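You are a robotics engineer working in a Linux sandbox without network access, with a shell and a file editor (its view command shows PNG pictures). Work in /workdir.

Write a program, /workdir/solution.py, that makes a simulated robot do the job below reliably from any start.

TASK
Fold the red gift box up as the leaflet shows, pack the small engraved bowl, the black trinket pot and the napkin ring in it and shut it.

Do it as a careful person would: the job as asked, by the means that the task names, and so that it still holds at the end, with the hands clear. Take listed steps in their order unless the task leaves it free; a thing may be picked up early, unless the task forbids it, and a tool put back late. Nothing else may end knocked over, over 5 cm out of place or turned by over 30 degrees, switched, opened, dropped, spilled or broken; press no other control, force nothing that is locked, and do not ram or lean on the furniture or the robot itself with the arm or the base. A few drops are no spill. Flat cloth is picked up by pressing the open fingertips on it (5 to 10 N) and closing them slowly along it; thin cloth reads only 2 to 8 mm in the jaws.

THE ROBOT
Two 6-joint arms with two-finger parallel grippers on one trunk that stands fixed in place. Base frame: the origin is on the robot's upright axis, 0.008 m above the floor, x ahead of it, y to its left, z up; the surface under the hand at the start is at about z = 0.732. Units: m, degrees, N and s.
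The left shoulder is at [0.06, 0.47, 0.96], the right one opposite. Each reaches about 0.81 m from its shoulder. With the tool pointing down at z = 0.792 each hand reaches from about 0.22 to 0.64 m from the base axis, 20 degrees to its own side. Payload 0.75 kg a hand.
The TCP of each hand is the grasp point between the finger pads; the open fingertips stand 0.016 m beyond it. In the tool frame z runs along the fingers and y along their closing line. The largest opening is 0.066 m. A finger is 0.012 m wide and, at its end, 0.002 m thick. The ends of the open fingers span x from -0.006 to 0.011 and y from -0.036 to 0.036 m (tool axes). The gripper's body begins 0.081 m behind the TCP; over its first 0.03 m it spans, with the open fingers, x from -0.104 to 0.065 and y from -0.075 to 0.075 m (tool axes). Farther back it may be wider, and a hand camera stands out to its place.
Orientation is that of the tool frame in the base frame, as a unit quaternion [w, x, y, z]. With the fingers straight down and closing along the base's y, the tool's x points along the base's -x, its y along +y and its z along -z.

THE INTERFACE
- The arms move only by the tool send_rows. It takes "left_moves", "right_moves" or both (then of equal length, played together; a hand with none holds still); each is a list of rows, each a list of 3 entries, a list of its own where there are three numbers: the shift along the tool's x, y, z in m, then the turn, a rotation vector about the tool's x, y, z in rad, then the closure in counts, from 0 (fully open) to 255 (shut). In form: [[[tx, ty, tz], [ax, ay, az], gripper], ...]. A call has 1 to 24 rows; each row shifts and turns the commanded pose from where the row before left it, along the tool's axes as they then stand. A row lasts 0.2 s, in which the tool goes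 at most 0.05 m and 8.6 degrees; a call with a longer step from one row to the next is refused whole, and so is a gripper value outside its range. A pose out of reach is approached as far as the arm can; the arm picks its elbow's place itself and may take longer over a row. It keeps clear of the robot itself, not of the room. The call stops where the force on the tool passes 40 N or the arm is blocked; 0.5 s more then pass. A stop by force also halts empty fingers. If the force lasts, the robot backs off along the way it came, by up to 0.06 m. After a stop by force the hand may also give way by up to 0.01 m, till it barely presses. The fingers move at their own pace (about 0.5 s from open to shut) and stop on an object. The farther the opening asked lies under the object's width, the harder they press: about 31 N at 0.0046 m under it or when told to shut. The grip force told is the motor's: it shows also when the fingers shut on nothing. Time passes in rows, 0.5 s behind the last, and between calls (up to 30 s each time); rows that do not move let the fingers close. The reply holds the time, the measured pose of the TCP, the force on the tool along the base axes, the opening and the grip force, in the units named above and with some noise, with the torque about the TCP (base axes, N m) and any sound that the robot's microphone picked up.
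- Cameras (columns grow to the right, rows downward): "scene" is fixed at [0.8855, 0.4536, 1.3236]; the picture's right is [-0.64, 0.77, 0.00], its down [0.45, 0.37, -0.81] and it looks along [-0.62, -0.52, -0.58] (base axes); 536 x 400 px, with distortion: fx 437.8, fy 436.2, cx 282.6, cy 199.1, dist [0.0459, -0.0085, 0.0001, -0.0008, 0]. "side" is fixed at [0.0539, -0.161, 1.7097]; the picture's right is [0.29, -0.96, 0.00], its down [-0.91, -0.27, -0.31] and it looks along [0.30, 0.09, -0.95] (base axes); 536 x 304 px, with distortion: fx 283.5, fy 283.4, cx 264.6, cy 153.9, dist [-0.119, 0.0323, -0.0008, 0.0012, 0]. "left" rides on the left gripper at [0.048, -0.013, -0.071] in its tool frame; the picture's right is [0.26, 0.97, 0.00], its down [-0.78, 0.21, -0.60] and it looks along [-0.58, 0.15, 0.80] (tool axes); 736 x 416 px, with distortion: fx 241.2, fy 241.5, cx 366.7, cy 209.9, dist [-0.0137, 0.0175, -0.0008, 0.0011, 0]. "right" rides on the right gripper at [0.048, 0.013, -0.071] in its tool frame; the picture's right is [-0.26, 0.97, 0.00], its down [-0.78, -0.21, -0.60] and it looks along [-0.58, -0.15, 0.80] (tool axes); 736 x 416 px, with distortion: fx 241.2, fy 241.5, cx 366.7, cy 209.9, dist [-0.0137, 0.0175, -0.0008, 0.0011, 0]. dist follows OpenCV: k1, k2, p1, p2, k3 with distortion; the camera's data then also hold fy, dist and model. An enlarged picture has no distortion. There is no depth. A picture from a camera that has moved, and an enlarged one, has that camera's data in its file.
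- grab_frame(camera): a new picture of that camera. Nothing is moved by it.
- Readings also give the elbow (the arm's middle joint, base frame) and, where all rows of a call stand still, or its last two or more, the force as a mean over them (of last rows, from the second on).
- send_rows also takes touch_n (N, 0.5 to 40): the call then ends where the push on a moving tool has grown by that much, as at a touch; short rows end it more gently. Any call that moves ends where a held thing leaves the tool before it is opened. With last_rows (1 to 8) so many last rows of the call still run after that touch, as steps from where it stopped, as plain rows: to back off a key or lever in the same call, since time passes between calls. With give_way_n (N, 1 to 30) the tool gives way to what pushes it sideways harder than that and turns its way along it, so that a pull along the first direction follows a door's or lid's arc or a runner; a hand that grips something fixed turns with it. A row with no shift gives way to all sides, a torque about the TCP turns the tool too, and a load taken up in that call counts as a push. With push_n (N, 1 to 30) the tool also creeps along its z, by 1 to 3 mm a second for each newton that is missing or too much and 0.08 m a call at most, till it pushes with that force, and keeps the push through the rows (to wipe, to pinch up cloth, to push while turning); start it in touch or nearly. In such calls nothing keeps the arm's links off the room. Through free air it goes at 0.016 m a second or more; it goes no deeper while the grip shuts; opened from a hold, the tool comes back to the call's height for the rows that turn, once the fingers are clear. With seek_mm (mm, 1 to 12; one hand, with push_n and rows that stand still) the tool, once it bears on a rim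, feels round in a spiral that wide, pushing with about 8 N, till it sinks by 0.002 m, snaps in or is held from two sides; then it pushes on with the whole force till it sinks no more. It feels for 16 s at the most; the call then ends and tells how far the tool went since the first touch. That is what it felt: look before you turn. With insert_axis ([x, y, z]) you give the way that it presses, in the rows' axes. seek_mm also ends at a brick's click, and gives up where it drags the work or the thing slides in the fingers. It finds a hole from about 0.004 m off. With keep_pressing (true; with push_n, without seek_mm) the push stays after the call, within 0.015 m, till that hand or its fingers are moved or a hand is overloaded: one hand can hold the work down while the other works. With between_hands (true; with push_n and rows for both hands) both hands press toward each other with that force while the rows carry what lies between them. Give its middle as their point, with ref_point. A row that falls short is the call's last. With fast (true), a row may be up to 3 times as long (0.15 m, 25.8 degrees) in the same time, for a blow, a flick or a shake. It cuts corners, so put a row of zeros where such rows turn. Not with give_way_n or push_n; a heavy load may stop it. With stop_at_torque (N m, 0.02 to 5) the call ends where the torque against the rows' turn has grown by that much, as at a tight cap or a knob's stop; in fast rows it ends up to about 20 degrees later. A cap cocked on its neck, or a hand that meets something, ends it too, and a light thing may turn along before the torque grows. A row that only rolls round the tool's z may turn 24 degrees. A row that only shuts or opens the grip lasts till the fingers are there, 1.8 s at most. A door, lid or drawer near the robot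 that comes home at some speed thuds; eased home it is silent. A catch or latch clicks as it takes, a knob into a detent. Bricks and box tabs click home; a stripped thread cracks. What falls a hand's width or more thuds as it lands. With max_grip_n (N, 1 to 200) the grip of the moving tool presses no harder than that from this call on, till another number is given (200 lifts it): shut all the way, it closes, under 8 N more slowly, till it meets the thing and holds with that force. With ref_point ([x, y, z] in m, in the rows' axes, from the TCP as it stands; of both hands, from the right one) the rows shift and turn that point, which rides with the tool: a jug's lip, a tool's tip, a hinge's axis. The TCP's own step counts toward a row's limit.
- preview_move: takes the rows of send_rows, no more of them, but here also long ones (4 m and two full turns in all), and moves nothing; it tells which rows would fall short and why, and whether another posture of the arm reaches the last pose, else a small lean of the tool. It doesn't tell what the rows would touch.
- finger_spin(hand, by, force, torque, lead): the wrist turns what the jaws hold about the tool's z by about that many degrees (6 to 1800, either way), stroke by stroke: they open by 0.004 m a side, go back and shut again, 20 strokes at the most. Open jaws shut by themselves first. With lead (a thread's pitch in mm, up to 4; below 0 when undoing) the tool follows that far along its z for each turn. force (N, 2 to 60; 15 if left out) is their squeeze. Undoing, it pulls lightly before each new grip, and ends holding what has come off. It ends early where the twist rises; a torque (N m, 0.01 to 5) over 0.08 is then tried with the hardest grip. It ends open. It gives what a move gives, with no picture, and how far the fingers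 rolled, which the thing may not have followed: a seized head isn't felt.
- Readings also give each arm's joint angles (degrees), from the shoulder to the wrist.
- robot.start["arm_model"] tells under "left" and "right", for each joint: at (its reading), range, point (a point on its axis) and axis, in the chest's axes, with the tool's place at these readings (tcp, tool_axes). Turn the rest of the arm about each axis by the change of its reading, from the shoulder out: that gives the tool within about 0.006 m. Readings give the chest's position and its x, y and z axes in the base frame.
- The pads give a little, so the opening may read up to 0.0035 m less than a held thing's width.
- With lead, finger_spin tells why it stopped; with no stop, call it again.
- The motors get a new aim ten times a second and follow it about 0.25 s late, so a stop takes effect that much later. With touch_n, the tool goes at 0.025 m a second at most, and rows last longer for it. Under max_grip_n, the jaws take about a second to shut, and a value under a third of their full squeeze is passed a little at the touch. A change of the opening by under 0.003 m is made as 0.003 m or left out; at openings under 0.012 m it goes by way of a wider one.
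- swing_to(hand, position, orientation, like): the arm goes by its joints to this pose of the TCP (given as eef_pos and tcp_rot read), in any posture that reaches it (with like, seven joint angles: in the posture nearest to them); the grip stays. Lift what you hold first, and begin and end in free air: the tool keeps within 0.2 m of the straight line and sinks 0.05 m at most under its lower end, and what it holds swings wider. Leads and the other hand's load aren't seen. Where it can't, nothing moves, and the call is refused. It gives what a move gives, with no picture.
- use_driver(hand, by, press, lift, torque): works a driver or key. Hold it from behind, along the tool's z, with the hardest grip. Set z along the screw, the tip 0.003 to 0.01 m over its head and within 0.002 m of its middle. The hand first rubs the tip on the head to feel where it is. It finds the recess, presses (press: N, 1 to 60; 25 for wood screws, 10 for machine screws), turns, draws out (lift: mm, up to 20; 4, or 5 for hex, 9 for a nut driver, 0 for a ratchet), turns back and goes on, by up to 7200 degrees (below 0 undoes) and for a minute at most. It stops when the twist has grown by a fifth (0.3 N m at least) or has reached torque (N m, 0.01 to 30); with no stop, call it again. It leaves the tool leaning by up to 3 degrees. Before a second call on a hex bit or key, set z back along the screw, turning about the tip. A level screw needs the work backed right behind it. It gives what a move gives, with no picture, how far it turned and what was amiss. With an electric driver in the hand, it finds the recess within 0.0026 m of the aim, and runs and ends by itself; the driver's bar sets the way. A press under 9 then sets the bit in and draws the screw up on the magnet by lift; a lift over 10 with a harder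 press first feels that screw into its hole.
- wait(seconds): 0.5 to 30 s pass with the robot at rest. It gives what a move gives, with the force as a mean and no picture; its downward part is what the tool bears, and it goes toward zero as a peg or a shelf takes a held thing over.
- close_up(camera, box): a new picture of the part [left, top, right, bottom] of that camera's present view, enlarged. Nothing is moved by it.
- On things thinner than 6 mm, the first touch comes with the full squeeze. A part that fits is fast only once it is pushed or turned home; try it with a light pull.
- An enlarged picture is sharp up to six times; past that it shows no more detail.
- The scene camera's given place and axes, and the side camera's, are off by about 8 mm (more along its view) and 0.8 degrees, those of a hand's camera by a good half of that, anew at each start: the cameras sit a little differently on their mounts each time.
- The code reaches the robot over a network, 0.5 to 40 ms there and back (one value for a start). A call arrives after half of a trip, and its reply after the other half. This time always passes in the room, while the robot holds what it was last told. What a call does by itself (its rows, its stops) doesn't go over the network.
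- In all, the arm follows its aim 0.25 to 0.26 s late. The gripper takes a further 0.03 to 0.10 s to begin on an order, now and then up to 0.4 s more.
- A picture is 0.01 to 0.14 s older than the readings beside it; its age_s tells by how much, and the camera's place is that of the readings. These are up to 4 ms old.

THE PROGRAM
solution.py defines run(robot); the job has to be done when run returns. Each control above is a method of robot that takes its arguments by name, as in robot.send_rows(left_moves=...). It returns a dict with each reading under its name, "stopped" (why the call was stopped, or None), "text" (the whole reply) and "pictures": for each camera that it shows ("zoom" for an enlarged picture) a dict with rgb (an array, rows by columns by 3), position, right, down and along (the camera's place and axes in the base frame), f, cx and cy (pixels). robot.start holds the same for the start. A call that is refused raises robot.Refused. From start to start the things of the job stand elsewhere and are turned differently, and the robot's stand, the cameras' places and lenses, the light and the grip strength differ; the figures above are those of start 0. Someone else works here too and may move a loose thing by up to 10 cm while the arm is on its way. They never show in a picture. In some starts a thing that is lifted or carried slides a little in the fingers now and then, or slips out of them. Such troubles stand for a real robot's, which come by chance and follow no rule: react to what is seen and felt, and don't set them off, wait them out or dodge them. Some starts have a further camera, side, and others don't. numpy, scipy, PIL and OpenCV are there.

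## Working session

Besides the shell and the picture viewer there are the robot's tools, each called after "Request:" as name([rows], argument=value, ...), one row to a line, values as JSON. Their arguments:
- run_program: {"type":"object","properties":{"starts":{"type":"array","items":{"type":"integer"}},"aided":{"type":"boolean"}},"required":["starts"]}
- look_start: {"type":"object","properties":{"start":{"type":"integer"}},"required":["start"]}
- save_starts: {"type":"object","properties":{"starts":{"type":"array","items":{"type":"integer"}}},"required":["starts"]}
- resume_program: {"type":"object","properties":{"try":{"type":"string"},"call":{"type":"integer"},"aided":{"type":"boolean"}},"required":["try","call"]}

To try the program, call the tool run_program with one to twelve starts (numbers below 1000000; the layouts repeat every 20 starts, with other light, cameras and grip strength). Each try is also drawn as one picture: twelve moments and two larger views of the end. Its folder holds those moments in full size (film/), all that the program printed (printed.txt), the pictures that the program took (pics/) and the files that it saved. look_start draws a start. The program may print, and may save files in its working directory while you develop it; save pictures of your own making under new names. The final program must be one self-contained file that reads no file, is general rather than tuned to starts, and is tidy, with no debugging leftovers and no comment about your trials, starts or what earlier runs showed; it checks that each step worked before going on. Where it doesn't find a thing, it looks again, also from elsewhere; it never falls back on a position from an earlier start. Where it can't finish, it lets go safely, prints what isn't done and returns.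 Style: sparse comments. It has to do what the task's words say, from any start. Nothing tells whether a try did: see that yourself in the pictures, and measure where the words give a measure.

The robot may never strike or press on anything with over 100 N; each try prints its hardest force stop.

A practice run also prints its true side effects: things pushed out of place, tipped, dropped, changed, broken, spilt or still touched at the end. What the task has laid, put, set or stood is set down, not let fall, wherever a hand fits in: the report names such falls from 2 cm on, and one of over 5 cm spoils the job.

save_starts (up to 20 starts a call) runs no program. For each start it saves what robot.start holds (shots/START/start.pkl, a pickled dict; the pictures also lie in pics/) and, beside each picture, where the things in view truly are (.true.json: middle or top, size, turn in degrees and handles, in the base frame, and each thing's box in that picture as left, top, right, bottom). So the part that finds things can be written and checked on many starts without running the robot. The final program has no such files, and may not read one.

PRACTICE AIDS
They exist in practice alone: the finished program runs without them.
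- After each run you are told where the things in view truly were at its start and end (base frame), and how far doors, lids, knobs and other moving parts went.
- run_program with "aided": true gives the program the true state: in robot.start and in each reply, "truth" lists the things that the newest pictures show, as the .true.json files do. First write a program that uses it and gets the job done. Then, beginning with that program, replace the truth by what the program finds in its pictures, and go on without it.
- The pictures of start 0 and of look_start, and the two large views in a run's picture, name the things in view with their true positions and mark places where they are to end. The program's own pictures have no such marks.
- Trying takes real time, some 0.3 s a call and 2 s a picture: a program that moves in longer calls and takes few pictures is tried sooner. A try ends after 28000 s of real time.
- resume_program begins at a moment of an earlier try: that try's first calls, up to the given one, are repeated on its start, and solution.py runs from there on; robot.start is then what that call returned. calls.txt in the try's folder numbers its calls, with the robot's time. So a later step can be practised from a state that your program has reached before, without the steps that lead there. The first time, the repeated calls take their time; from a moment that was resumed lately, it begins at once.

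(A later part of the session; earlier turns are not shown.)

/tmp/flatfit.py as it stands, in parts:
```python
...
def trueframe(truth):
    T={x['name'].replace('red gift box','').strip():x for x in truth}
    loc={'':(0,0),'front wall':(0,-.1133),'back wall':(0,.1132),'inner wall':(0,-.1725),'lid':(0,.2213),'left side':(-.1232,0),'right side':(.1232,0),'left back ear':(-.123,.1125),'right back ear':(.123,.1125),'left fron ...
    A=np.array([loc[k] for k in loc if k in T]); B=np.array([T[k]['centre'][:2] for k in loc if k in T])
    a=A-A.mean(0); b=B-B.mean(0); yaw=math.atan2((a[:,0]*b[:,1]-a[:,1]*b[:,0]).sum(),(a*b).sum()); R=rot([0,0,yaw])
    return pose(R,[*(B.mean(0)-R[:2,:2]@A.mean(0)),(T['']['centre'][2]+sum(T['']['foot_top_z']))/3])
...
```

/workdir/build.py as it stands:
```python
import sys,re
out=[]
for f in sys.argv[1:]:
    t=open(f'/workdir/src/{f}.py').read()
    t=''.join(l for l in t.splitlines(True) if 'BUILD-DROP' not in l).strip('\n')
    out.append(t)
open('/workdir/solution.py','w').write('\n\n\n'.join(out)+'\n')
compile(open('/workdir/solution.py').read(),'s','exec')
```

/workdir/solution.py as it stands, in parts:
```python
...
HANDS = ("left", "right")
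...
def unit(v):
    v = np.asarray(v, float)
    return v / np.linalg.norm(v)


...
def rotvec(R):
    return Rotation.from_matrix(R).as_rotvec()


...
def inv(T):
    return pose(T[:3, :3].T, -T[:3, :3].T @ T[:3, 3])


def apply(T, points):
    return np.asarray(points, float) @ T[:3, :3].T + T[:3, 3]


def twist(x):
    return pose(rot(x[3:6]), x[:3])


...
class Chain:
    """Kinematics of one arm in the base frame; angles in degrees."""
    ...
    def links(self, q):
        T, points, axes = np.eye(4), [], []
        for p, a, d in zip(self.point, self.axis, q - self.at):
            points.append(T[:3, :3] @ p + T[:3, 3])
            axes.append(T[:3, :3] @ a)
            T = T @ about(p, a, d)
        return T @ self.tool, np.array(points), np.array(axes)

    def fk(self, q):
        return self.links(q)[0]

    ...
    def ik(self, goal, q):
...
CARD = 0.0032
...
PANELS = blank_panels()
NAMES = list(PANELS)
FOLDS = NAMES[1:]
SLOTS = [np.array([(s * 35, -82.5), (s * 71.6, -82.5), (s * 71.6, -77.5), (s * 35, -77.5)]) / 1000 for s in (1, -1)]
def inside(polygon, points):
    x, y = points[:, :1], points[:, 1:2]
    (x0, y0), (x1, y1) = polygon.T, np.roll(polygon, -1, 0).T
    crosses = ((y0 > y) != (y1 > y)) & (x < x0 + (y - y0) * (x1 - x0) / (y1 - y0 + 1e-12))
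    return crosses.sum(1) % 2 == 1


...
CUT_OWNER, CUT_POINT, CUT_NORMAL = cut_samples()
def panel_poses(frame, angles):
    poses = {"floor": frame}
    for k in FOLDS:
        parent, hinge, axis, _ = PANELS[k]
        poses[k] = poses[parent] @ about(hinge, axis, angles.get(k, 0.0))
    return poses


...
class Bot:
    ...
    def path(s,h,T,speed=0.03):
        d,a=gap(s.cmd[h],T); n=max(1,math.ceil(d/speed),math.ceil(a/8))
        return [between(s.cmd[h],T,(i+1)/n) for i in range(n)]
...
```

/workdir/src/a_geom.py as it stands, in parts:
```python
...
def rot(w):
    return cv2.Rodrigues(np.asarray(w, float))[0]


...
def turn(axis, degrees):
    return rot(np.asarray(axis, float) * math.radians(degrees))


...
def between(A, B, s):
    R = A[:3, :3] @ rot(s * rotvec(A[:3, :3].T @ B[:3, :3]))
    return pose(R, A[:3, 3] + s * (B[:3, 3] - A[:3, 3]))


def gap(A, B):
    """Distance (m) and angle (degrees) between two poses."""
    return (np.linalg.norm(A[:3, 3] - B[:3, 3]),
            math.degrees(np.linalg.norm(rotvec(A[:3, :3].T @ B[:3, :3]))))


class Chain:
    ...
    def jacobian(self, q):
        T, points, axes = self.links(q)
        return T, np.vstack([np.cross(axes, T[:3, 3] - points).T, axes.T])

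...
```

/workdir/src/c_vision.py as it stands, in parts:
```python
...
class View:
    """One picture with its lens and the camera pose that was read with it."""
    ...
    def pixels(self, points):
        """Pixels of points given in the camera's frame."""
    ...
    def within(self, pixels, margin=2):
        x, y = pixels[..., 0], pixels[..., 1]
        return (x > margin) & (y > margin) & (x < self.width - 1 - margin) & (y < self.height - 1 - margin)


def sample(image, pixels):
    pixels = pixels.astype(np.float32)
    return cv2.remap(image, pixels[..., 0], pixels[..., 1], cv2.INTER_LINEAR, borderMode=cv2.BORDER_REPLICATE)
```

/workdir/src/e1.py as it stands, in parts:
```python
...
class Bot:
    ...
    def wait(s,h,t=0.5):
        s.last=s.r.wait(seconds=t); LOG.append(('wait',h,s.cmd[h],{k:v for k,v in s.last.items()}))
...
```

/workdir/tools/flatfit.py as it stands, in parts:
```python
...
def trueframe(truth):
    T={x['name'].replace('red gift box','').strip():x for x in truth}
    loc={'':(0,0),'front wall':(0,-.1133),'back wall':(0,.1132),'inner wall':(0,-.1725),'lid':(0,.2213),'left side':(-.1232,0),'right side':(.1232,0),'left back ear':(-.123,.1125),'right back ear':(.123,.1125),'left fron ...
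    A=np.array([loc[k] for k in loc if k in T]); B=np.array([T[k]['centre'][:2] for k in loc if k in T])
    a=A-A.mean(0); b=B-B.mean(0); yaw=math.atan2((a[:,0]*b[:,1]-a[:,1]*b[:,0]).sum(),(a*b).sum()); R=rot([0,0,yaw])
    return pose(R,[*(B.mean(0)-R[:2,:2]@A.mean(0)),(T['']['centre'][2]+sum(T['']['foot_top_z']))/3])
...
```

View /tmp/a.png

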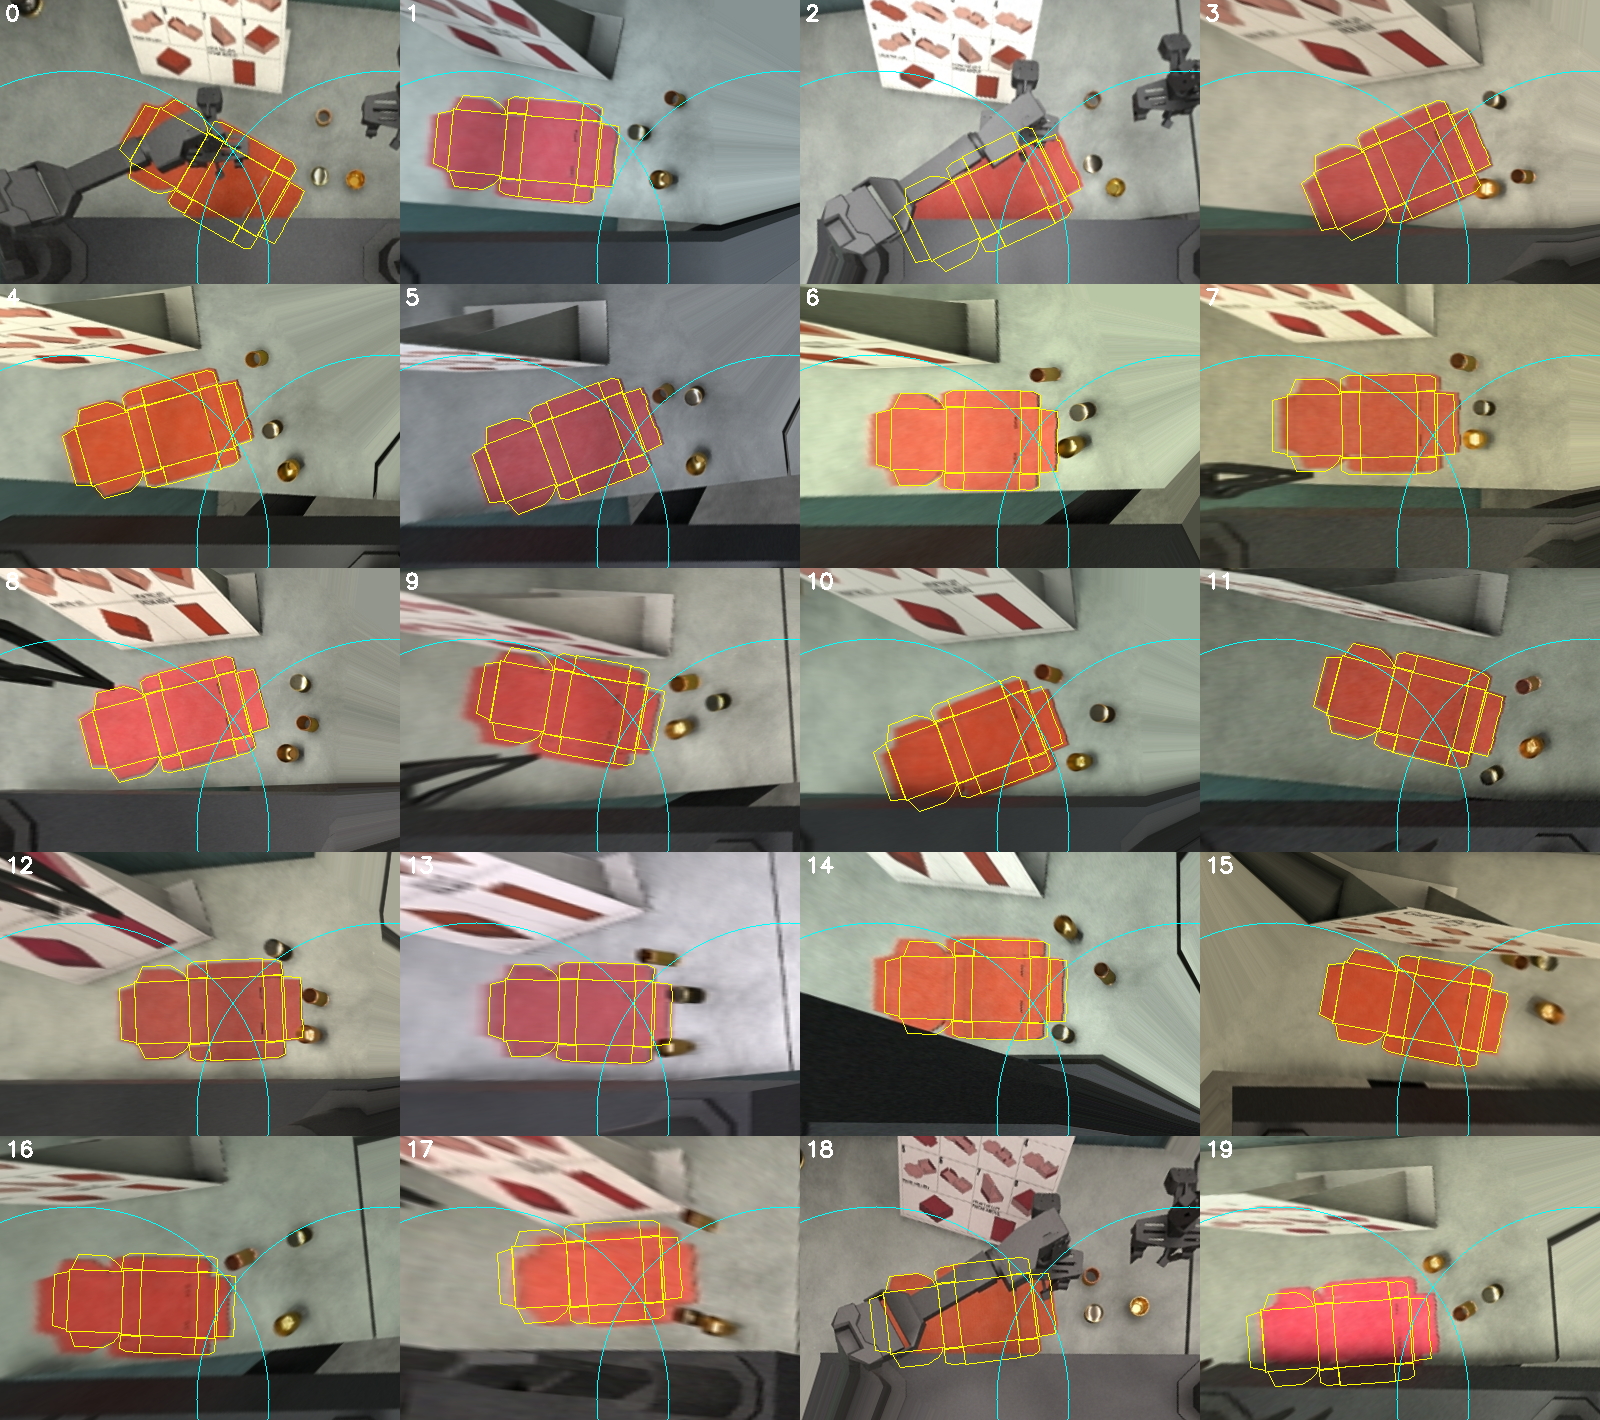

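```bash
cd /workdir
cat > src/d_arm.py <<'EOF'
from c_vision import *  # BUILD-DROP


TIP = np.array([0.0025, 0.0, 0.016])
OPEN = 0.066
PLAY = np.array([0.22, 1.1, 0.5, 0.2, 0.3, 0.25])


class Failed(Exception):
    pass


def tool(tip, along, jaw, offset=0.0):
    """Tool pose with the fingers along `along`, closing along `jaw`, and the tip point `offset` up the jaw at `tip`."""
    z = unit(along)
    y = unit(jaw - z * (np.asarray(jaw) @ z))
    R = np.c_[np.cross(y, z), y, z]
    return pose(R, np.asarray(tip) - R @ (TIP + offset * Y))


def read_pose(reply, hand):
    w, x, y, z = reply[hand + "_tcp_rot"]
    return pose(Rotation.from_quat([x, y, z, w]).as_matrix(), reply[hand + "_eef_pos"])


class Arm:
    """One arm: the motors' readings, their calibration and the pose last commanded."""

    def __init__(self, start, hand):
        self.hand = hand
        self.chain = Chain(start["arm_model"][hand], np.array(start["chest position"]))
        self.shoulder = self.chain.point[1]
        self.offsets = np.zeros(6)
        self.nominal_mount = inv(self.chain.tool) @ View(start["pictures"][hand]).read
        self.mount = self.nominal_mount.copy()
        self.update(start)
        self.command = read_pose(start, hand)
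        self.aim = self.q.copy()
        self.lead = np.zeros(6)
        self.opening = OPEN

    def update(self, reply):
        joints = np.array(reply[self.hand + "_joint angles"], float)[self.chain.real]
        self.q = self.chain.ik(read_pose(reply, self.hand), joints)[0]
        self.width = reply[self.hand + "_width"]
        self.force = np.array(reply[self.hand + "_force"])

    @property
    def pose(self):
        return self.chain.fk(self.q + self.offsets)

    @property
    def goal(self):
        return self.chain.fk(self.aim + self.offsets)

    def joints(self, T, seed=None):
        q, ok = self.chain.ik(T, (self.aim if seed is None else seed) + self.offsets)
        return q - self.offsets, ok and q[2] > 17

    def rows(self, steps):
        """Rows for (pose, opening, push) steps, with each joint led through its friction."""
        rows = []
        for T, opening, push in steps:
            q, ok = self.joints(T)
            if not ok:
                raise Failed(f"the {self.hand} arm can't reach {np.round(T[:3, 3], 3)}")
            self.lead = np.clip(self.lead + (q - self.aim) / 0.08, -1, 1)
            self.aim = q
            rows += self.rows_to(self.chain.fk(q + self.lead * PLAY + push), opening)
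        return rows

    def rows_to(self, command, opening):
        step = inv(self.command) @ command
        self.command, self.opening = command, opening
        return [[step[:3, 3].tolist(), rotvec(step[:3, :3]).tolist(), int(round(255 * (1 - opening / OPEN)))]]
EOF
cat > src/e_track.py <<'EOF'
from d_arm import *  # BUILD-DROP


ANCESTRY = np.zeros((len(NAMES), len(FOLDS)))
for _i, _k in enumerate(NAMES):
    while _k != "floor":
        ANCESTRY[_i, FOLDS.index(_k)] = 1
        _k = PANELS[_k][0]


def first_hit(poses, origin, points):
    """For the ray to each point, where it first meets the card (1 at the point itself, inf if nowhere)."""
    nearest = np.full(len(points), np.inf)
    for k, T in poses.items():
        o, d = apply(inv(T), origin), (points - origin) @ T[:3, :3]
        s = (math.copysign(CARD / 2, o[2]) - o[2]) / (d[:, 2] + 1e-12)
        flat = o[:2] + s[:, None] * d[:, :2]
        hit = (s > 0) & inside(PANELS[k][3], flat)
        if k == "floor":
            hit &= ~(inside(SLOTS[0], flat) | inside(SLOTS[1], flat))
        nearest[hit] = np.minimum(nearest[hit], s[hit])
    return nearest


class Shot:
    def __init__(self, picture, camera, arm=None):
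        self.view, self.camera, self.arm = View(picture), camera, arm
        if arm:
            self.q = arm.chain.ik(self.view.read @ inv(arm.nominal_mount), arm.q)[0]
        view = self.view
        dull = (view.redness < 0.35 * view.smooth[..., 0]) & (view.smooth.max(2) < 90) | (view.smooth.max(2) < 60)
        dark = cv2.morphologyEx(dull.astype(np.uint8), cv2.MORPH_OPEN, np.ones((9, 9), np.uint8))
        self.hidden = cv2.dilate(dark, np.ones((5, 5), np.uint8)).astype(np.float32)


def find_edges(shot, cam, poses, reach):
    """Match the visible cut edges with red borders in the picture, up to `reach` pixels off."""
    view, eye = shot.view, cam[:3, 3]
    T = np.array([poses[k] for k in NAMES])[CUT_OWNER]
    mid = np.einsum("nij,nj->ni", T[:, :3, :3], CUT_POINT) + T[:, :3, 3]
    out = np.einsum("nij,nj->ni", T[:, :3, :3], CUT_NORMAL)
    facing = ((eye - mid) * T[:, :3, 2]).sum(1) / np.linalg.norm(eye - mid, axis=1)
    local = CUT_POINT + np.outer(np.sign(facing) * CARD / 2, Z)
    P = mid + T[:, :3, 2] * local[:, 2:]
    to_cam = inv(cam)
    seen = apply(to_cam, P)
    px = view.pixels(seen)
    ok = view.within(px) & (seen[:, 2] > 0.03) & (np.abs(facing) > 0.1)
    owner, local, P, out, px, T, depth = (a[ok] for a in (CUT_OWNER, local, P, out, px, T, seen[:, 2]))
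    if len(P) == 0:
        return owner, local, px, px, 0
    tangent = view.pixels(apply(to_cam, P + 1e-4 * np.cross(T[:, :3, 2], out))) - px
    n = np.c_[tangent[:, 1], -tangent[:, 0]] / (np.linalg.norm(tangent, axis=1)[:, None] + 1e-12)
    outward = ((view.pixels(apply(to_cam, P + 1e-4 * out)) - px) * n).sum(1) / 1e-4
    n *= np.sign(outward)[:, None]
    per_pixel = out / np.maximum(np.abs(outward), 1.0)[:, None]
    ok = first_hit(poses, eye, P - 0.5 * per_pixel) > 1 - 0.002 / depth
    clear = np.isinf(first_hit(poses, eye, P + max(2.0, 0.5 * reach) * per_pixel))
    ray = (eye - P) / np.linalg.norm(eye - P, axis=1)[:, None]
    rim = CARD * (ray * out).sum(1) * view.f[0] / depth > 1.5
    ok &= clear | (rim & (reach <= 6))
    ok &= sample(shot.hidden, px[None])[0] < 0.5
    owner, local, px, n = owner[ok], local[ok], px[ok], n[ok]
    if len(px) == 0:
        return owner, local, px, n, 0
    s = np.arange(-reach - 1, reach + 1.01, 0.5)
    line = px[:, None] + n[:, None] * s[None, :, None]
    profile = sample(view.redness, line)
    drop = profile[:, :-4] - profile[:, 4:]
    drop[(sample(shot.hidden, line)[:, 2:-2] > 0.1) | ~view.within(line)[:, 2:-2]] = 0
    best = np.argmax(drop * (1 - 0.3 * (s[2:-2] / reach) ** 2), 1)
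    i, k = np.arange(len(best)), np.clip(best, 1, drop.shape[1] - 2)
    a, b, c = drop[i, k - 1], drop[i, k], drop[i, k + 1]
    found = (b > 14) & (k == best) & (np.minimum(a, c) > 0)
    shift = s[2:-2][k] + 0.5 * np.clip(0.5 * (a - c) / (a - 2 * b + c - 1e-6), -1, 1)
    return owner[found], local[found], (px + n * shift[:, None])[found], n[found], len(px)


def edge_residuals(view, cam, poses, match):
    """Pixel distances of the matches, their points, and the gradient with respect to each point."""
    owner, local, target, n = match[:4]
    T = np.array([poses[k] for k in NAMES])[owner]
    P = np.einsum("nij,nj->ni", T[:, :3, :3], local) + T[:, :3, 3]
    to_cam = inv(cam)
    r = ((view.pixels(apply(to_cam, P)) - target) * n).sum(1)
    g = np.array([((view.pixels(apply(to_cam, P + 1e-5 * e)) - target) * n).sum(1) - r for e in np.eye(3)]).T / 1e-5
    return r, P, g


def by_motion(P, g, T):
    """Change of the residuals as their points move by a twist in the frame T."""
    return np.c_[g @ T[:3, :3], np.cross(P - T[:3, 3], g) @ T[:3, :3]]


def by_turns(P, g, points, axes):
    return np.einsum("nji,ni->nj", np.cross(axes[None], P[:, None] - points[None]), g) * math.pi / 180


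def robust(r, floor=0.5):
    scale = max(floor, 1.5 * np.median(np.abs(r)))
    return 1 / (scale * (1 + (r / (1.5 * scale)) ** 2)) ** 2


def calibrate(shots, arms, frame, fixed, reaches=(40, 30, 20, 12, 8, 5, 3, 3, 2)):
    """Fit the flat blank's place, the joints' offsets and the cameras' mounts to all the shots at once."""
    spread = [0.05, 0.05, 0.03, 1e-4, 1e-4, 0.3]
    first = {}
    for name in [*HANDS, *fixed]:
        first[name] = len(spread)
        spread += [0.004] * 3 + [0.005] * 3 + [0.7, 0.6, 0.7, 2.5, 2.0, 2.0] if name in HANDS else [0.01] * 3 + [0.012] * 3
    spread = np.array(spread)
    x = np.zeros(len(spread))
    for hand, arm in arms.items():
        mount = inv(arm.nominal_mount) @ arm.mount
        x[first[hand]:first[hand] + 12] = np.r_[mount[:3, 3], rotvec(mount[:3, :3]), arm.offsets]
    for name, T in fixed.items():
        x[first[name]:first[name] + 6] = np.r_[T[:3, 3], rotvec(T[:3, :3])]
    slack = np.diag(1 / np.array([3e-4] * 3 + [1e-3] * 3) ** 2)

    def camera(shot):
        i = first[shot.camera]
        if not shot.arm:
            return shot.view.read @ twist(x[i:i + 6]), None, None
        T, points, axes = shot.arm.chain.links(shot.q + x[i + 6:i + 12])
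        return T @ shot.arm.nominal_mount @ twist(x[i:i + 6]), points, axes

    for reach in reaches:
        poses = panel_poses(frame @ twist(x[:6]), {})
        matches = [find_edges(shot, camera(shot)[0], poses, reach) for shot in shots]
        for _ in range(3):
            poses = panel_poses(frame @ twist(x[:6]), {})
            H, b, errors = np.diag(1 / spread ** 2), x / spread ** 2, []
            for shot, match in zip(shots, matches):
                if len(match[0]) < 20:
                    errors.append(np.inf)
                    continue
                cam, points, axes = camera(shot)
                r, P, g = edge_residuals(shot.view, cam, poses, match)
                i, J = first[shot.camera], np.zeros((len(r), len(x)))
                J[:, :6] = by_motion(P, g, poses["floor"])
                J[:, i:i + 6] = own = -by_motion(P, g, cam)
                if shot.arm:
                    J[:, i + 6:i + 12] = -by_turns(P, g, points, axes)
                w = robust(r) / 3
                link = J.T @ (own * w[:, None]) @ np.linalg.inv(own.T @ (own * w[:, None]) + slack)
                H += J.T @ (J * w[:, None]) - link @ own.T @ (J * w[:, None])
                b += J.T @ (w * r) - link @ own.T @ (w * r)
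                errors.append(np.median(np.abs(r)))
            x -= np.linalg.solve(H, b)
    for hand, arm in arms.items():
        i = first[hand]
        arm.mount, arm.offsets = arm.nominal_mount @ twist(x[i:i + 6]), x[i + 6:i + 12].copy()
    for name in fixed:
        fixed[name] = twist(x[first[name]:first[name] + 6])
    return frame @ twist(x[:6]), np.array(errors)
EOF
cat > tools/cal3.py <<'EOF'
import sys,time; sys.path.insert(0,'/workdir/tools')
from flatfit import *
from e_track import *
st,L=pickle.load(open(sys.argv[1]+'/log.pkl','rb')); F=trueframe(st['truth'])
for sel in (slice(0,None,1),slice(0,None,5),slice(1,None,5),slice(2,None,5),slice(3,None,8)):
    arms={h:Arm(st,h) for h in HANDS}; shots=[]
    for e in [e for e in L if e[0]=='pic'][sel]:
        arms[e[1]].update(e[3]); shots.append(Shot(e[2],e[1],arms[e[1]]))
    t=time.time()
    G,err=calibrate(shots,arms,F@twist(np.array([.01,-.01,.005,0,0,.02])),{})
    D=inv(F)@G; print(len(shots),'t',round(time.time()-t,1),'frame err',D[:3,3]*1000,np.degrees(rotvec(D[:3,:3])),'res',np.median(err).round(2),err.max().round(2))
    for h,a in arms.items():
        M=inv(a.nominal_mount)@a.mount; q=a.chain.ik(pose(np.diag([-1.,1,-1]),[.38,0.05*(1 if h=='left' else -1),.76]),a.chain.at)[0]
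        print('  ',h,a.offsets,M[:3,3]*1000,np.degrees(rotvec(M[:3,:3])),'tip in box',apply(inv(G),a.chain.fk(q+a.offsets)[:3,3])*1000)
EOF
python3 tools/cal3.py runs/006_start12
```

```text
80 t 3.2 frame err [-2.88  3.86  0.26] [-0.01  0.    0.03] res 0.4 1.13
   left [-0.25  0.36 -0.5  -0.18  2.21 -1.63] [ 2.1  -2.01  5.01] [0.27 0.08 0.09] tip in box [ 6.82 60.99 11.48]
   right [-0.91 -0.16 -0.26  3.43  1.13  0.78] [-3.84 -1.01  2.98] [ 0.23 -0.08 -0.02] tip in box [  1.8  -45.23  15.34]
16 t 0.7 frame err [-3.2  3.6  0. ] [-0.    0.    0.06] res 0.36 0.78
   left [-0.24  0.45 -0.48 -0.24  2.14 -1.61] [ 1.34 -1.45  4.6 ] [0.21 0.09 0.1 ] tip in box [ 7.12 61.48 10.84]
   right [-0.85  0.1  -0.43  3.39  1.25  0.77] [-4.38 -1.19  1.03] [-0.01 -0.08 -0.02] tip in box [  1.53 -44.95  13.96]
16 t 0.6 frame err [-3.79  5.29  0.53] [-0.    0.    0.06] res 0.36 0.92
   left [-0.29  0.19 -0.29 -0.12  2.2  -1.67] [ 3.19 -2.3   5.72] [0.21 0.05 0.06] tip in box [ 7.58 60.19 11.89]
   right [-0.82 -0.1  -0.4   3.57  1.16  0.7 ] [-3.98 -0.92  3.19] [ 0.28 -0.02  0.03] tip in box [  2.05 -45.43  15.17]
16 t 0.7 frame err [-2.99  3.43  0.43] [-0.    0.    0.07] res 0.42 0.9
   left [-0.19  0.42 -0.63 -0.17  2.28 -1.53] [ 1.95 -2.    4.8 ] [0.3 0.1 0.1] tip in box [ 6.78 60.85 11.38]
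   right [-0.87 -0.41  0.12  3.43  0.85  0.67] [-3.83 -0.66  3.34] [ 0.3  -0.15 -0.07] tip in box [  1.28 -44.93  15.72]
10 t 0.4 frame err [-2.86  3.78  0.88] [-0.    0.    0.08] res 0.34 0.49
   left [-0.21  0.45 -0.49 -0.16  2.13 -1.57] [ 2.4  -1.13  3.78] [0.28 0.12 0.11] tip in box [ 6.44 60.92 10.01]
   right [-0.93 -0.08 -0.37  3.48  1.19  0.68] [-4.09 -0.58  2.36] [ 0.23 -0.07 -0.01] tip in box [  1.93 -45.05  14.55]
```

```bash
cd /workdir && python3 - <<'EOF'
import re
t=open('src/d_arm.py').read()
i=t.index('    def rows(self, steps):')
t=t[:i]+'''    def lead_to(self, T, force):
        """The command that brings the tool to T, each joint led through its friction, and presses with `force`."""
        q, ok = self.joints(T)
        if not ok:
            raise Failed(f"the {self.hand} arm can't reach {np.round(T[:3, 3], 3)}")
        self.lead = np.clip(self.lead + (q - self.aim) / 0.08, -1, 1)
        self.aim = q
        give = self.chain.jacobian(q)[1][:3].T @ force / STIFFNESS
        return self.chain.fk(q + self.lead * PLAY + give)


class Step:
    """A waypoint of one hand; what is left out stays as it was."""

    def __init__(self, T=None, opening=None, force=None, speed=0.025):
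        self.T, self.opening, self.force, self.speed = T, opening, force, speed


class Mover:
    def __init__(self, robot):
        self.robot = robot
        self.arms = {hand: Arm(robot.start, hand) for hand in HANDS}
        self.left, self.right = self.arms.values()

    def took(self, reply):
        self.reply = reply
        for arm in self.arms.values():
            arm.update(reply)
        return reply

    def swing(self, arm, T):
        q, _ = arm.joints(T, arm.q)
        command = arm.chain.fk(q)
        x, y, z, w = Rotation.from_matrix(command[:3, :3]).as_quat()
        like = np.zeros(7)
        like[arm.chain.real] = q
        self.took(self.robot.swing_to(hand=arm.hand, position=command[:3, 3].tolist(), orientation=[w, x, y, z],
                                      like=like.tolist()))
        arm.command, arm.aim, arm.lead = command, q, np.clip((q - arm.q) / PLAY, -1, 1)

    def play(self, plans, **options):
        """Run the hands through their lists of steps, side by side."""
        rows = {arm: [] for arm in plans}
        for i in range(max(map(len, plans.values()))):
            legs = {}
            for arm, steps in plans.items():
                step = steps[i] if i < len(steps) else Step()
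                start = arm.goal
                legs[arm] = (start, start if step.T is None else step.T, arm.opening,
                             arm.opening if step.opening is None else step.opening, arm.press,
                             arm.press if step.force is None else np.asarray(step.force, float), step.speed)
            count = max(max(1, math.ceil(gap(a, b)[0] / speed), math.ceil(gap(a, b)[1] / min(7, 500 * speed)))
                        for a, b, *_, speed in legs.values())
            for s in np.arange(1, count + 1) / count:
                commands = {}
                for arm, (a, b, open0, open1, press0, press1, _) in legs.items():
                    arm.opening, arm.press = open0 + s * (open1 - open0), press0 + s * (press1 - press0)
                    commands[arm] = arm.lead_to(between(a, b, s), arm.press)
                parts = max(math.ceil(max(gap(arm.command, c)[0] / 0.049, gap(arm.command, c)[1] / 8.4, 1e-9))
                            for arm, c in commands.items())
                for arm, c in commands.items():
                    for k in range(parts):
                        there = between(arm.command, c, 1 / (parts - k))
                        row = inv(arm.command) @ there
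                        rows[arm].append([row[:3, 3].tolist(), rotvec(row[:3, :3]).tolist(),
                                          int(round(255 * (1 - arm.opening / OPEN)))])
                        arm.command = there
        for i in range(0, len(next(iter(rows.values()))), 24):
            reply = self.took(self.robot.send_rows(**{arm.hand + "_moves": r[i:i + 24] for arm, r in rows.items()},
                                                   **options))
            if reply["stopped"] or "out of reach" in reply["text"]:
                raise Failed(reply["stopped"] or reply["text"])

    def go(self, arm, *steps, **options):
        self.play({arm: [s if isinstance(s, Step) else Step(s) for s in steps]}, **options)

    def shot(self, camera, box=None):
        reply = self.robot.close_up(camera=camera, box=box) if box else self.robot.grab_frame(camera=camera)
        self.last_picture = reply
        return Shot(next(iter(reply["pictures"].values())), camera, self.arms.get(camera))
'''
t=t.replace("        self.opening = OPEN\n","        self.opening = OPEN\n        self.press = np.zeros(3)\n").replace("PLAY = np","STIFFNESS = np.array([1.5, 1.1, 1.1, 0.4, 0.4, 0.4])\nPLAY = np")
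open('src/d_arm.py','w').write(t)
EOF
cat > src/dev.py <<'EOF'
from e_track import *  # BUILD-DROP
import pickle
np.set_printoptions(precision=1, suppress=True, linewidth=200)
DOWN=np.diag([-1.,1,-1])
SHORT={'front wall':'F','wall top':'T','inner wall':'I','back wall':'B','lid':'L','lid flap':'K','left side':'nS','right side':'fS','left front ear':'nFE','right front ear':'fFE','left back ear':'nBE','right back ear':'fBE','left lid wing':'nW','right lid wing':'fW'}
def tdict(truth): return {x['name'].replace('red gift box','').strip():x for x in truth}
def trueframe(truth):
    T=tdict(truth)
    return pose(turn(Z,T['']['yaw']),T['']['centre'])
def tstr(truth,all=False):
    T=tdict(truth or [])
    s=' '.join(f"{SHORT[k]}={x['now']:.0f}" for k,x in T.items() if k in SHORT and (all or abs(x['now'])>0.5))
    if '' in T: s+=f" box{[round(c*1000) for c in T['']['centre']]} y{T['']['yaw']:.0f} t{T['']['tilt']}"
    return s
class Dev(Mover):
    n=0
    def say(s,tag,*arms):
        out=''
        for a in arms:
            P=inv(s.frame)@a.pose; G=inv(s.frame)@a.goal
            out+=f" {a.hand[0]} tip{apply(P,TIP)*1000} err{(apply(P,TIP)-apply(G,TIP))*1000} F{a.force} w{a.width*1000:.1f}"
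        print(tag,out.replace('  ',' '),'|',tstr(s.reply.get('truth')),flush=True)
    def snap(s,tag,p=(0,0,0),size=0.3,cam='scene'):
        if cam in HANDS: sh=s.shot(cam)
        else:
            v=View(s.robot.start['pictures'][cam]) if not hasattr(s,'views') else s.views[cam]
            c=apply(inv(v.read),apply(s.frame,[p])); px=v.pixels(c)[0]; w=size/c[0,2]*v.f[0]/2; h=w*v.height/v.width
            x0=min(max(0,px[0]-w),v.width-2*w); y0=min(max(0,px[1]-h),v.height-2*h)
            sh=s.shot(cam,[int(x0),int(y0),int(x0+2*w),int(y0+2*h)])
        im=sh.view.rgb[...,::-1].copy(); cv2.putText(im,str(tag),(5,22),0,.7,(0,255,255),2)
        cv2.imwrite(f's{s.n:03d}.jpg',im); s.n+=1
        return sh
    def B(s,T): return s.frame@T
    def calib(s):
        s.frame=trueframe(s.robot.start['truth']); c=s.frame[:3,3]; shots=[]
        for a,sg in((s.left,1),(s.right,-1)): s.swing(a,pose(turn(Z,-45*sg)@DOWN,[0.3,0.3*sg,0.98]))
        for a,sg in((s.right,-1),(s.left,1)):
            for yaw,lean,dy,hz in ((-90,20,.16,.2),(-30,15,.06,.2),(20,15,.1,.16),(-140,15,.08,.15),(-70,35,.1,.12),(-60,0,.15,.16)):
                p=c+[-0.02,sg*dy,hz]; d=unit((p-a.shoulder)*[1,1,0])
                for extra in range(0,60,5):
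                    T=pose(turn(np.cross(d,Z),lean+extra)@turn(Z,yaw*sg)@DOWN,p)
                    q,ok=a.joints(T)
                    if ok and q[2]>30: break
                s.go(a,Step(T,speed=.04),Step(),Step()); shots.append(s.shot(a.hand))
            s.go(a,Step(pose(turn(Z,-45*sg)@DOWN,[0.3,0.3*sg,0.95]),speed=.04))
        s.frame,err=calibrate(shots,s.arms,s.frame,{})
        print('cal',np.round(err*10),s.frame[:3,3]*1000,s.left.offsets,s.right.offsets)
        print('STATE=',repr(s.state()))
    def state(s):
        return pickle.dumps({'frame':s.frame.tolist(),**{h:{k:np.asarray(getattr(a,k)).tolist() for k in('offsets','mount','nominal_mount','command','aim','lead','opening','press')} for h,a in s.arms.items()}},0).hex()[:0]
EOF
cat > tools/mont.py <<'EOF'
import sys,glob,cv2,numpy as np
d=sorted(glob.glob('/workdir/runs/*'))[-1] if len(sys.argv)<2 or sys.argv[1]=='-' else glob.glob('/workdir/runs/'+sys.argv[1]+'*')[0]
fs=sorted(glob.glob(d+'/s[0-9]*.jpg'))
if len(sys.argv)>2 and sys.argv[2]!='-': fs=[fs[i] for i in eval('np.r_['+sys.argv[2]+']') if i<len(fs)]
cols=int(sys.argv[3]) if len(sys.argv)>3 else 3
W=int(sys.argv[4]) if len(sys.argv)>4 else 480
H=W*3//4; ims=[]
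for f in fs:
    im=cv2.imread(f); k=min(W/im.shape[1],H/im.shape[0]); im=cv2.resize(im,None,fx=k,fy=k,interpolation=cv2.INTER_AREA)[:H,:W]
    ims.append(cv2.copyMakeBorder(im,0,H-im.shape[0],0,W-im.shape[1],0))
ims+=[ims[0]*0]*(-len(ims)%cols)
cv2.imwrite('/tmp/a.png',np.vstack([np.hstack(ims[i:i+cols]) for i in range(0,len(ims),cols)])); print(d,len(fs))
EOF
cat > src/x.py <<'EOF'
def run(robot):
    s=Dev(robot); s.calib(); L,R=s.left,s.right
    # right holds the floor
    al=unit([0.15,0.5,-1]); H=lambda z:s.B(tool([0.0,-0.04,z],al,X))
    s.go(R,Step(H(0.08),opening=0)); s.say('above',R)
    for z in (0.03,0.015,0.01,0.006,0.003,0.0): s.go(R,Step(H(z),speed=.01)); s.say(z,R)
    for f in (2,4,6,8): s.go(R,Step(force=[0,0,-f])); s.say(f,R)
    s.snap('hold',[0,-0.04,0.03],0.2)
    # left scoops the tuck flap from the lid end
    ph=math.radians(30); al=np.array([0,-math.sin(ph),-math.cos(ph)])
    S=lambda y,z:s.B(tool([0,y,z],al,Y,0.033))
    s.go(L,S(0.365,0.08)); s.say('above',L)
    for z in (0.02,0.01,0.005,0.002,0,-0.002): s.go(L,Step(S(0.365,z),speed=.01)); s.say(z,L)
    s.go(L,Step(force=[0,0,-1.5])); s.snap('a',[0,0.35,0.02],0.2)
    for y in (0.355,0.35,0.345,0.34,0.335,0.33,0.32): s.go(L,Step(S(y,-0.002),speed=.003)); s.say(y,L,R)
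    s.snap('b',[0,0.35,0.02],0.2); s.snap('b',cam='left')
    s.go(L,Step(force=[0,0,0]))
    for z in (0.005,0.01,0.02,0.03): s.go(L,Step(S(0.32,z),speed=.003)); s.say(z,L,R)
    s.snap('c',[0,0.35,0.02],0.2); s.snap('c',cam='left')
EOF
python3 build.py a_geom b_model c_vision d_arm e_track dev x
```

```text
(no output)
```

Request:
run_program(starts=[12], aided=true)

```text
start 12: the program crashed; ended at 59 s after 41 calls; force stops 1, the hardest at 46 N; side effects: none; picture: runs/008_start12/film.png
truly, at the start (base frame, m): red gift box middle [0.377, -0.009, 0.747], turned 2.0 degrees; small engraved bowl middle [0.304, -0.256, 0.758], turned -94.0 degrees; red gift box inside top [0.377, -0.007, 0.749], turned 2.0 degrees; black trinket pot middle [0.556, -0.155, 0.758], turned 83.0 degrees; napkin ring middle [0.416, -0.265, 0.757], turned -2.0 degrees; red gift box inner wall middle [0.383, -0.181, 0.747], turned to -0.0 degrees (shut 90.0, open 0.0); red gift box back wall middle [0.373, 0.105, 0.747], turned to -0.0 degrees (shut 90.0, open 0.0); red gift box left side middle [0.254, -0.013, 0.747], turned to 0.0 degrees (shut 90.0, open 0.0); red gift box wall top middle [0.382, -0.152, 0.747], turned to -0.0 degrees (shut 90.0, open 0.0); red gift box left back ear middle [0.25, 0.1, 0.747], turned to 0.0 degrees (shut 90.0, open 0.0); red gift box front wall middle [0.381, -0.122, 0.747], turned to -0.0 degrees (shut 90.0, open 0.0); red gift box right side middle [0.5, -0.004, 0.747], turned to 0.0 degrees (shut 90.0, open 0.0); red gift box right back ear middle [0.496, 0.108, 0.747], turned to 0.0 degrees (shut 90.0, open 0.0); red gift box left front ear middle [0.258, -0.125, 0.747], turned to -0.0 degrees (shut 90.0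, open 0.0); red gift box right front ear middle [0.504, -0.117, 0.747], turned to -0.0 degrees (shut 90.0, open 0.0); red gift box lid middle [0.369, 0.213, 0.747], turned to 0.0 degrees (shut 90.0, open 0.0)
truly, at the end (base frame, m): red gift box middle [0.382, 0.0, 0.747], turned 2.0 degrees; small engraved bowl middle [0.304, -0.256, 0.758], turned -94.0 degrees; red gift box inside top [0.382, 0.002, 0.749], turned 2.0 degrees; black trinket pot middle [0.556, -0.155, 0.758], turned 83.0 degrees; napkin ring middle [0.416, -0.265, 0.757], turned -2.0 degrees; red gift box front wall middle [0.386, -0.113, 0.747], turned to -0.0 degrees (shut 90.0, open 0.0); red gift box wall top middle [0.387, -0.143, 0.747], turned to 0.0 degrees (shut 90.0, open 0.0); red gift box inner wall middle [0.388, -0.172, 0.747], turned to -0.0 degrees (shut 90.0, open 0.0); red gift box left side middle [0.259, -0.004, 0.747], turned to 0.0 degrees (shut 90.0, open 0.0); red gift box left front ear middle [0.263, -0.116, 0.747], turned to 0.0 degrees (shut 90.0, open 0.0); red gift box right side middle [0.505, 0.005, 0.747], turned to 0.0 degrees (shut 90.0, open 0.0); red gift box right front ear middle [0.509, -0.108, 0.747], turned to 0.0 degrees (shut 90.0, open 0.0); red gift box back wall middle [0.378, 0.114, 0.747], turned to 0.0 degrees (shut 90.0, open 0.0); red gift box left back ear middle [0.255, 0.108, 0.747], turned to 0.0 degrees (shut 90.0, open 0.0); red gift box right back ear middle [0.501, 0.117, 0.747], turned to 0.0 degrees (shut 90.0, open 0.0); red gift box lid flap middle [0.37, 0.325, 0.747], turned to 0.0 degrees (shut 90.0, open 0.0)
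truly, parts that move: red gift box inner wall turns from 90 (shut) to 0 (open) degrees: -0 at the start, -0 to -0 on the way, -0 at the end; red gift box back wall turns from 90 (shut) to 0 (open) degrees: -0 at the start, -0 to -0 on the way, 0 at the end; red gift box left side turns from 90 (shut) to 0 (open) degrees: 0 at the start, 0 to 0 on the way, 0 at the end; red gift box wall top turns from 90 (shut) to 0 (open) degrees: -0 at the start, -0 to -0 on the way, 0 at the end; red gift box left back ear turns from 90 (shut) to 0 (open) degrees: 0 at the start, 0 to 0 on the way, 0 at the end; red gift box front wall turns from 90 (shut) to 0 (open) degrees: -0 at the start, -0 to -0 on the way, -0 at the end; red gift box right side turns from 90 (shut) to 0 (open) degrees: 0 at the start, 0 to 0 on the way, 0 at the end; red gift box right back ear turns from 90 (shut) to 0 (open) degrees: 0 at the start, 0 to 0 on the way, 0 at the end
cal [2. 4. 5. 5. 3. 4. 4. 5. 4. 4. 4. 3.] [373.7  -5.3 746. ] [-0.1  0.4 -0.4 -0.3  2.  -1.5] [-0.8 -0.   0.1  3.4  0.6  1. ]
STATE= ''
above  r tip[ -4.2 -44.  66. ] err[ -4.2 -4. -14. ] F[-4.3 -5.6 2. ] w0.0 |  box[377, -9, 747] y2 t0
0.03  r tip[ -4.8 -46.3 15.2] err[ -4.8 -6.3 -14.8] F[1.8 0.7 2.5] w0.0 |  box[377, -9, 747] y2 t0
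0.015  r tip[ -5.5 -45.4  3.6] err[ -5.5 -5.4 -11.4] F[-2.9 -4.4 8.6] w0.0 |  box[377, -8, 747] y2 t0
0.01  r tip[ -4.3 -44.  3.7] err[-4.3 -4. -6.3] F[-6.6 -9.7 15.1] w0.0 |  box[378, -6, 747] y2 t0
0.006  r tip[ -2.8 -41.7  3.5] err[-2.8 -1.7 -2.5] F[-6.8 -9. 17.7] w0.0 |  box[380, -4, 747] y2 t0
0.003  r tip[ -1. -39.9  3.6] err[-1.  0.1 0.6] F[-5.7 -9.8 18.6] w0.0 |  box[381, -2, 747] y2 t0
0.0  r tip[ -0. -38.2  3.7] err[-0.  1.8 3.7] F[ -8.6 -11.3 23.4] w0.0 |  box[382, 0, 747] y2 t0
2  r tip[ 0.2 -37.7  3.6] err[0.2 2.3 3.6] F[ -6. -10.  25.4] w0.0 |  box[383, 0, 747] y2 t0
4  r tip[ 0.2 -37.7  3.6] err[0.2 2.3 3.6] F[-6.2 -8.4 30.9] w0.0 |  box[383, 0, 747] y2 t0
6  r tip[ 0.2 -37.6  3.5] err[0.2 2.4 3.5] F[-1. -4.4 39.5] w0.0 |  box[383, 0, 747] y2 t0
Traceback (most recent call last):
  File "solution.py", line 581, in run
    for f in (2,4,6,8): s.go(R,Step(force=[0,0,-f])); s.say(f,R)
                        ~~~~^^^^^^^^^^^^^^^^^^^^^^^^
  File "solution.py", line 362, in go
    self.play({arm: [s if isinstance(s, Step) else Step(s) for s in steps]}, **options)
    ~~~~~~~~~^^^^^^^^^^^^^^^^^^^^^^^^^^^^^^^^^^^^^^^^^^^^^^^^^^^^^^^^^^^^^^^^^^^^^^^^^^
  File "solution.py", line 359, in play
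    raise Failed(reply["stopped"] or reply["text"])
<run_path>.Failed: stopped in row 1 (right hand): the force on the tool passed its limit at 46 N (the readings are from after the stop); the commanded pose is now the measured one
```

```bash
cd /workdir && cat > src/x.py <<'EOF'
def run(robot):
    s=Dev(robot); s.frame=trueframe(robot.start['truth']); L,R=s.left,s.right
    np.set_printoptions(precision=2)
    rng=np.random.default_rng(0); D=[]
    for a,sg in((L,1),(R,-1)):
        T=pose(turn(Z,-45*sg)@DOWN,[0.3,0.3*sg,0.98])
        s.swing(a,T); print(s.reply['text'].split('\n')[0],[l for l in s.reply['text'].split('\n') if not l.startswith(('left_','right_','chest','clock'))],a.aim-a.q,a.lead, (a.pose-a.goal)[:3,3]*1000)
        for i in range(40):
            while True:
                T=pose(rot([*rng.normal(0,.25,2),0])@turn(Z,-sg*rng.uniform(0,90))@DOWN,[rng.uniform(.28,.45),sg*rng.uniform(0.03,.3),rng.uniform(.82,.9)])
                q,ok=a.joints(T)
                if ok and q[2]>30 and q[4]>20: break
            if i%2: T=between(a.goal,T,0.15)
            s.go(a,Step(T,speed=[.04,.01,.02,.004][i%4])); e0=a.aim-a.q; 
            s.took(robot.wait(seconds=0.5))
            D.append((a.hand,i,a.aim.copy(),a.q.copy(),a.lead.copy(),e0,a.chain.ik(a.command,a.aim)[0],a.force))
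            if i<6: print(e0,a.aim-a.q,a.lead,(a.pose-a.goal)[:3,3]*1000)
        s.go(a,pose(turn(Z,-45*sg)@DOWN,[0.3,0.3*sg,0.98]))
    pickle.dump((robot.start['arm_model'],D),open('d.pkl','wb'))
EOF
python3 build.py a_geom b_model c_vision d_arm e_track dev x
```

```text
(no output)
```

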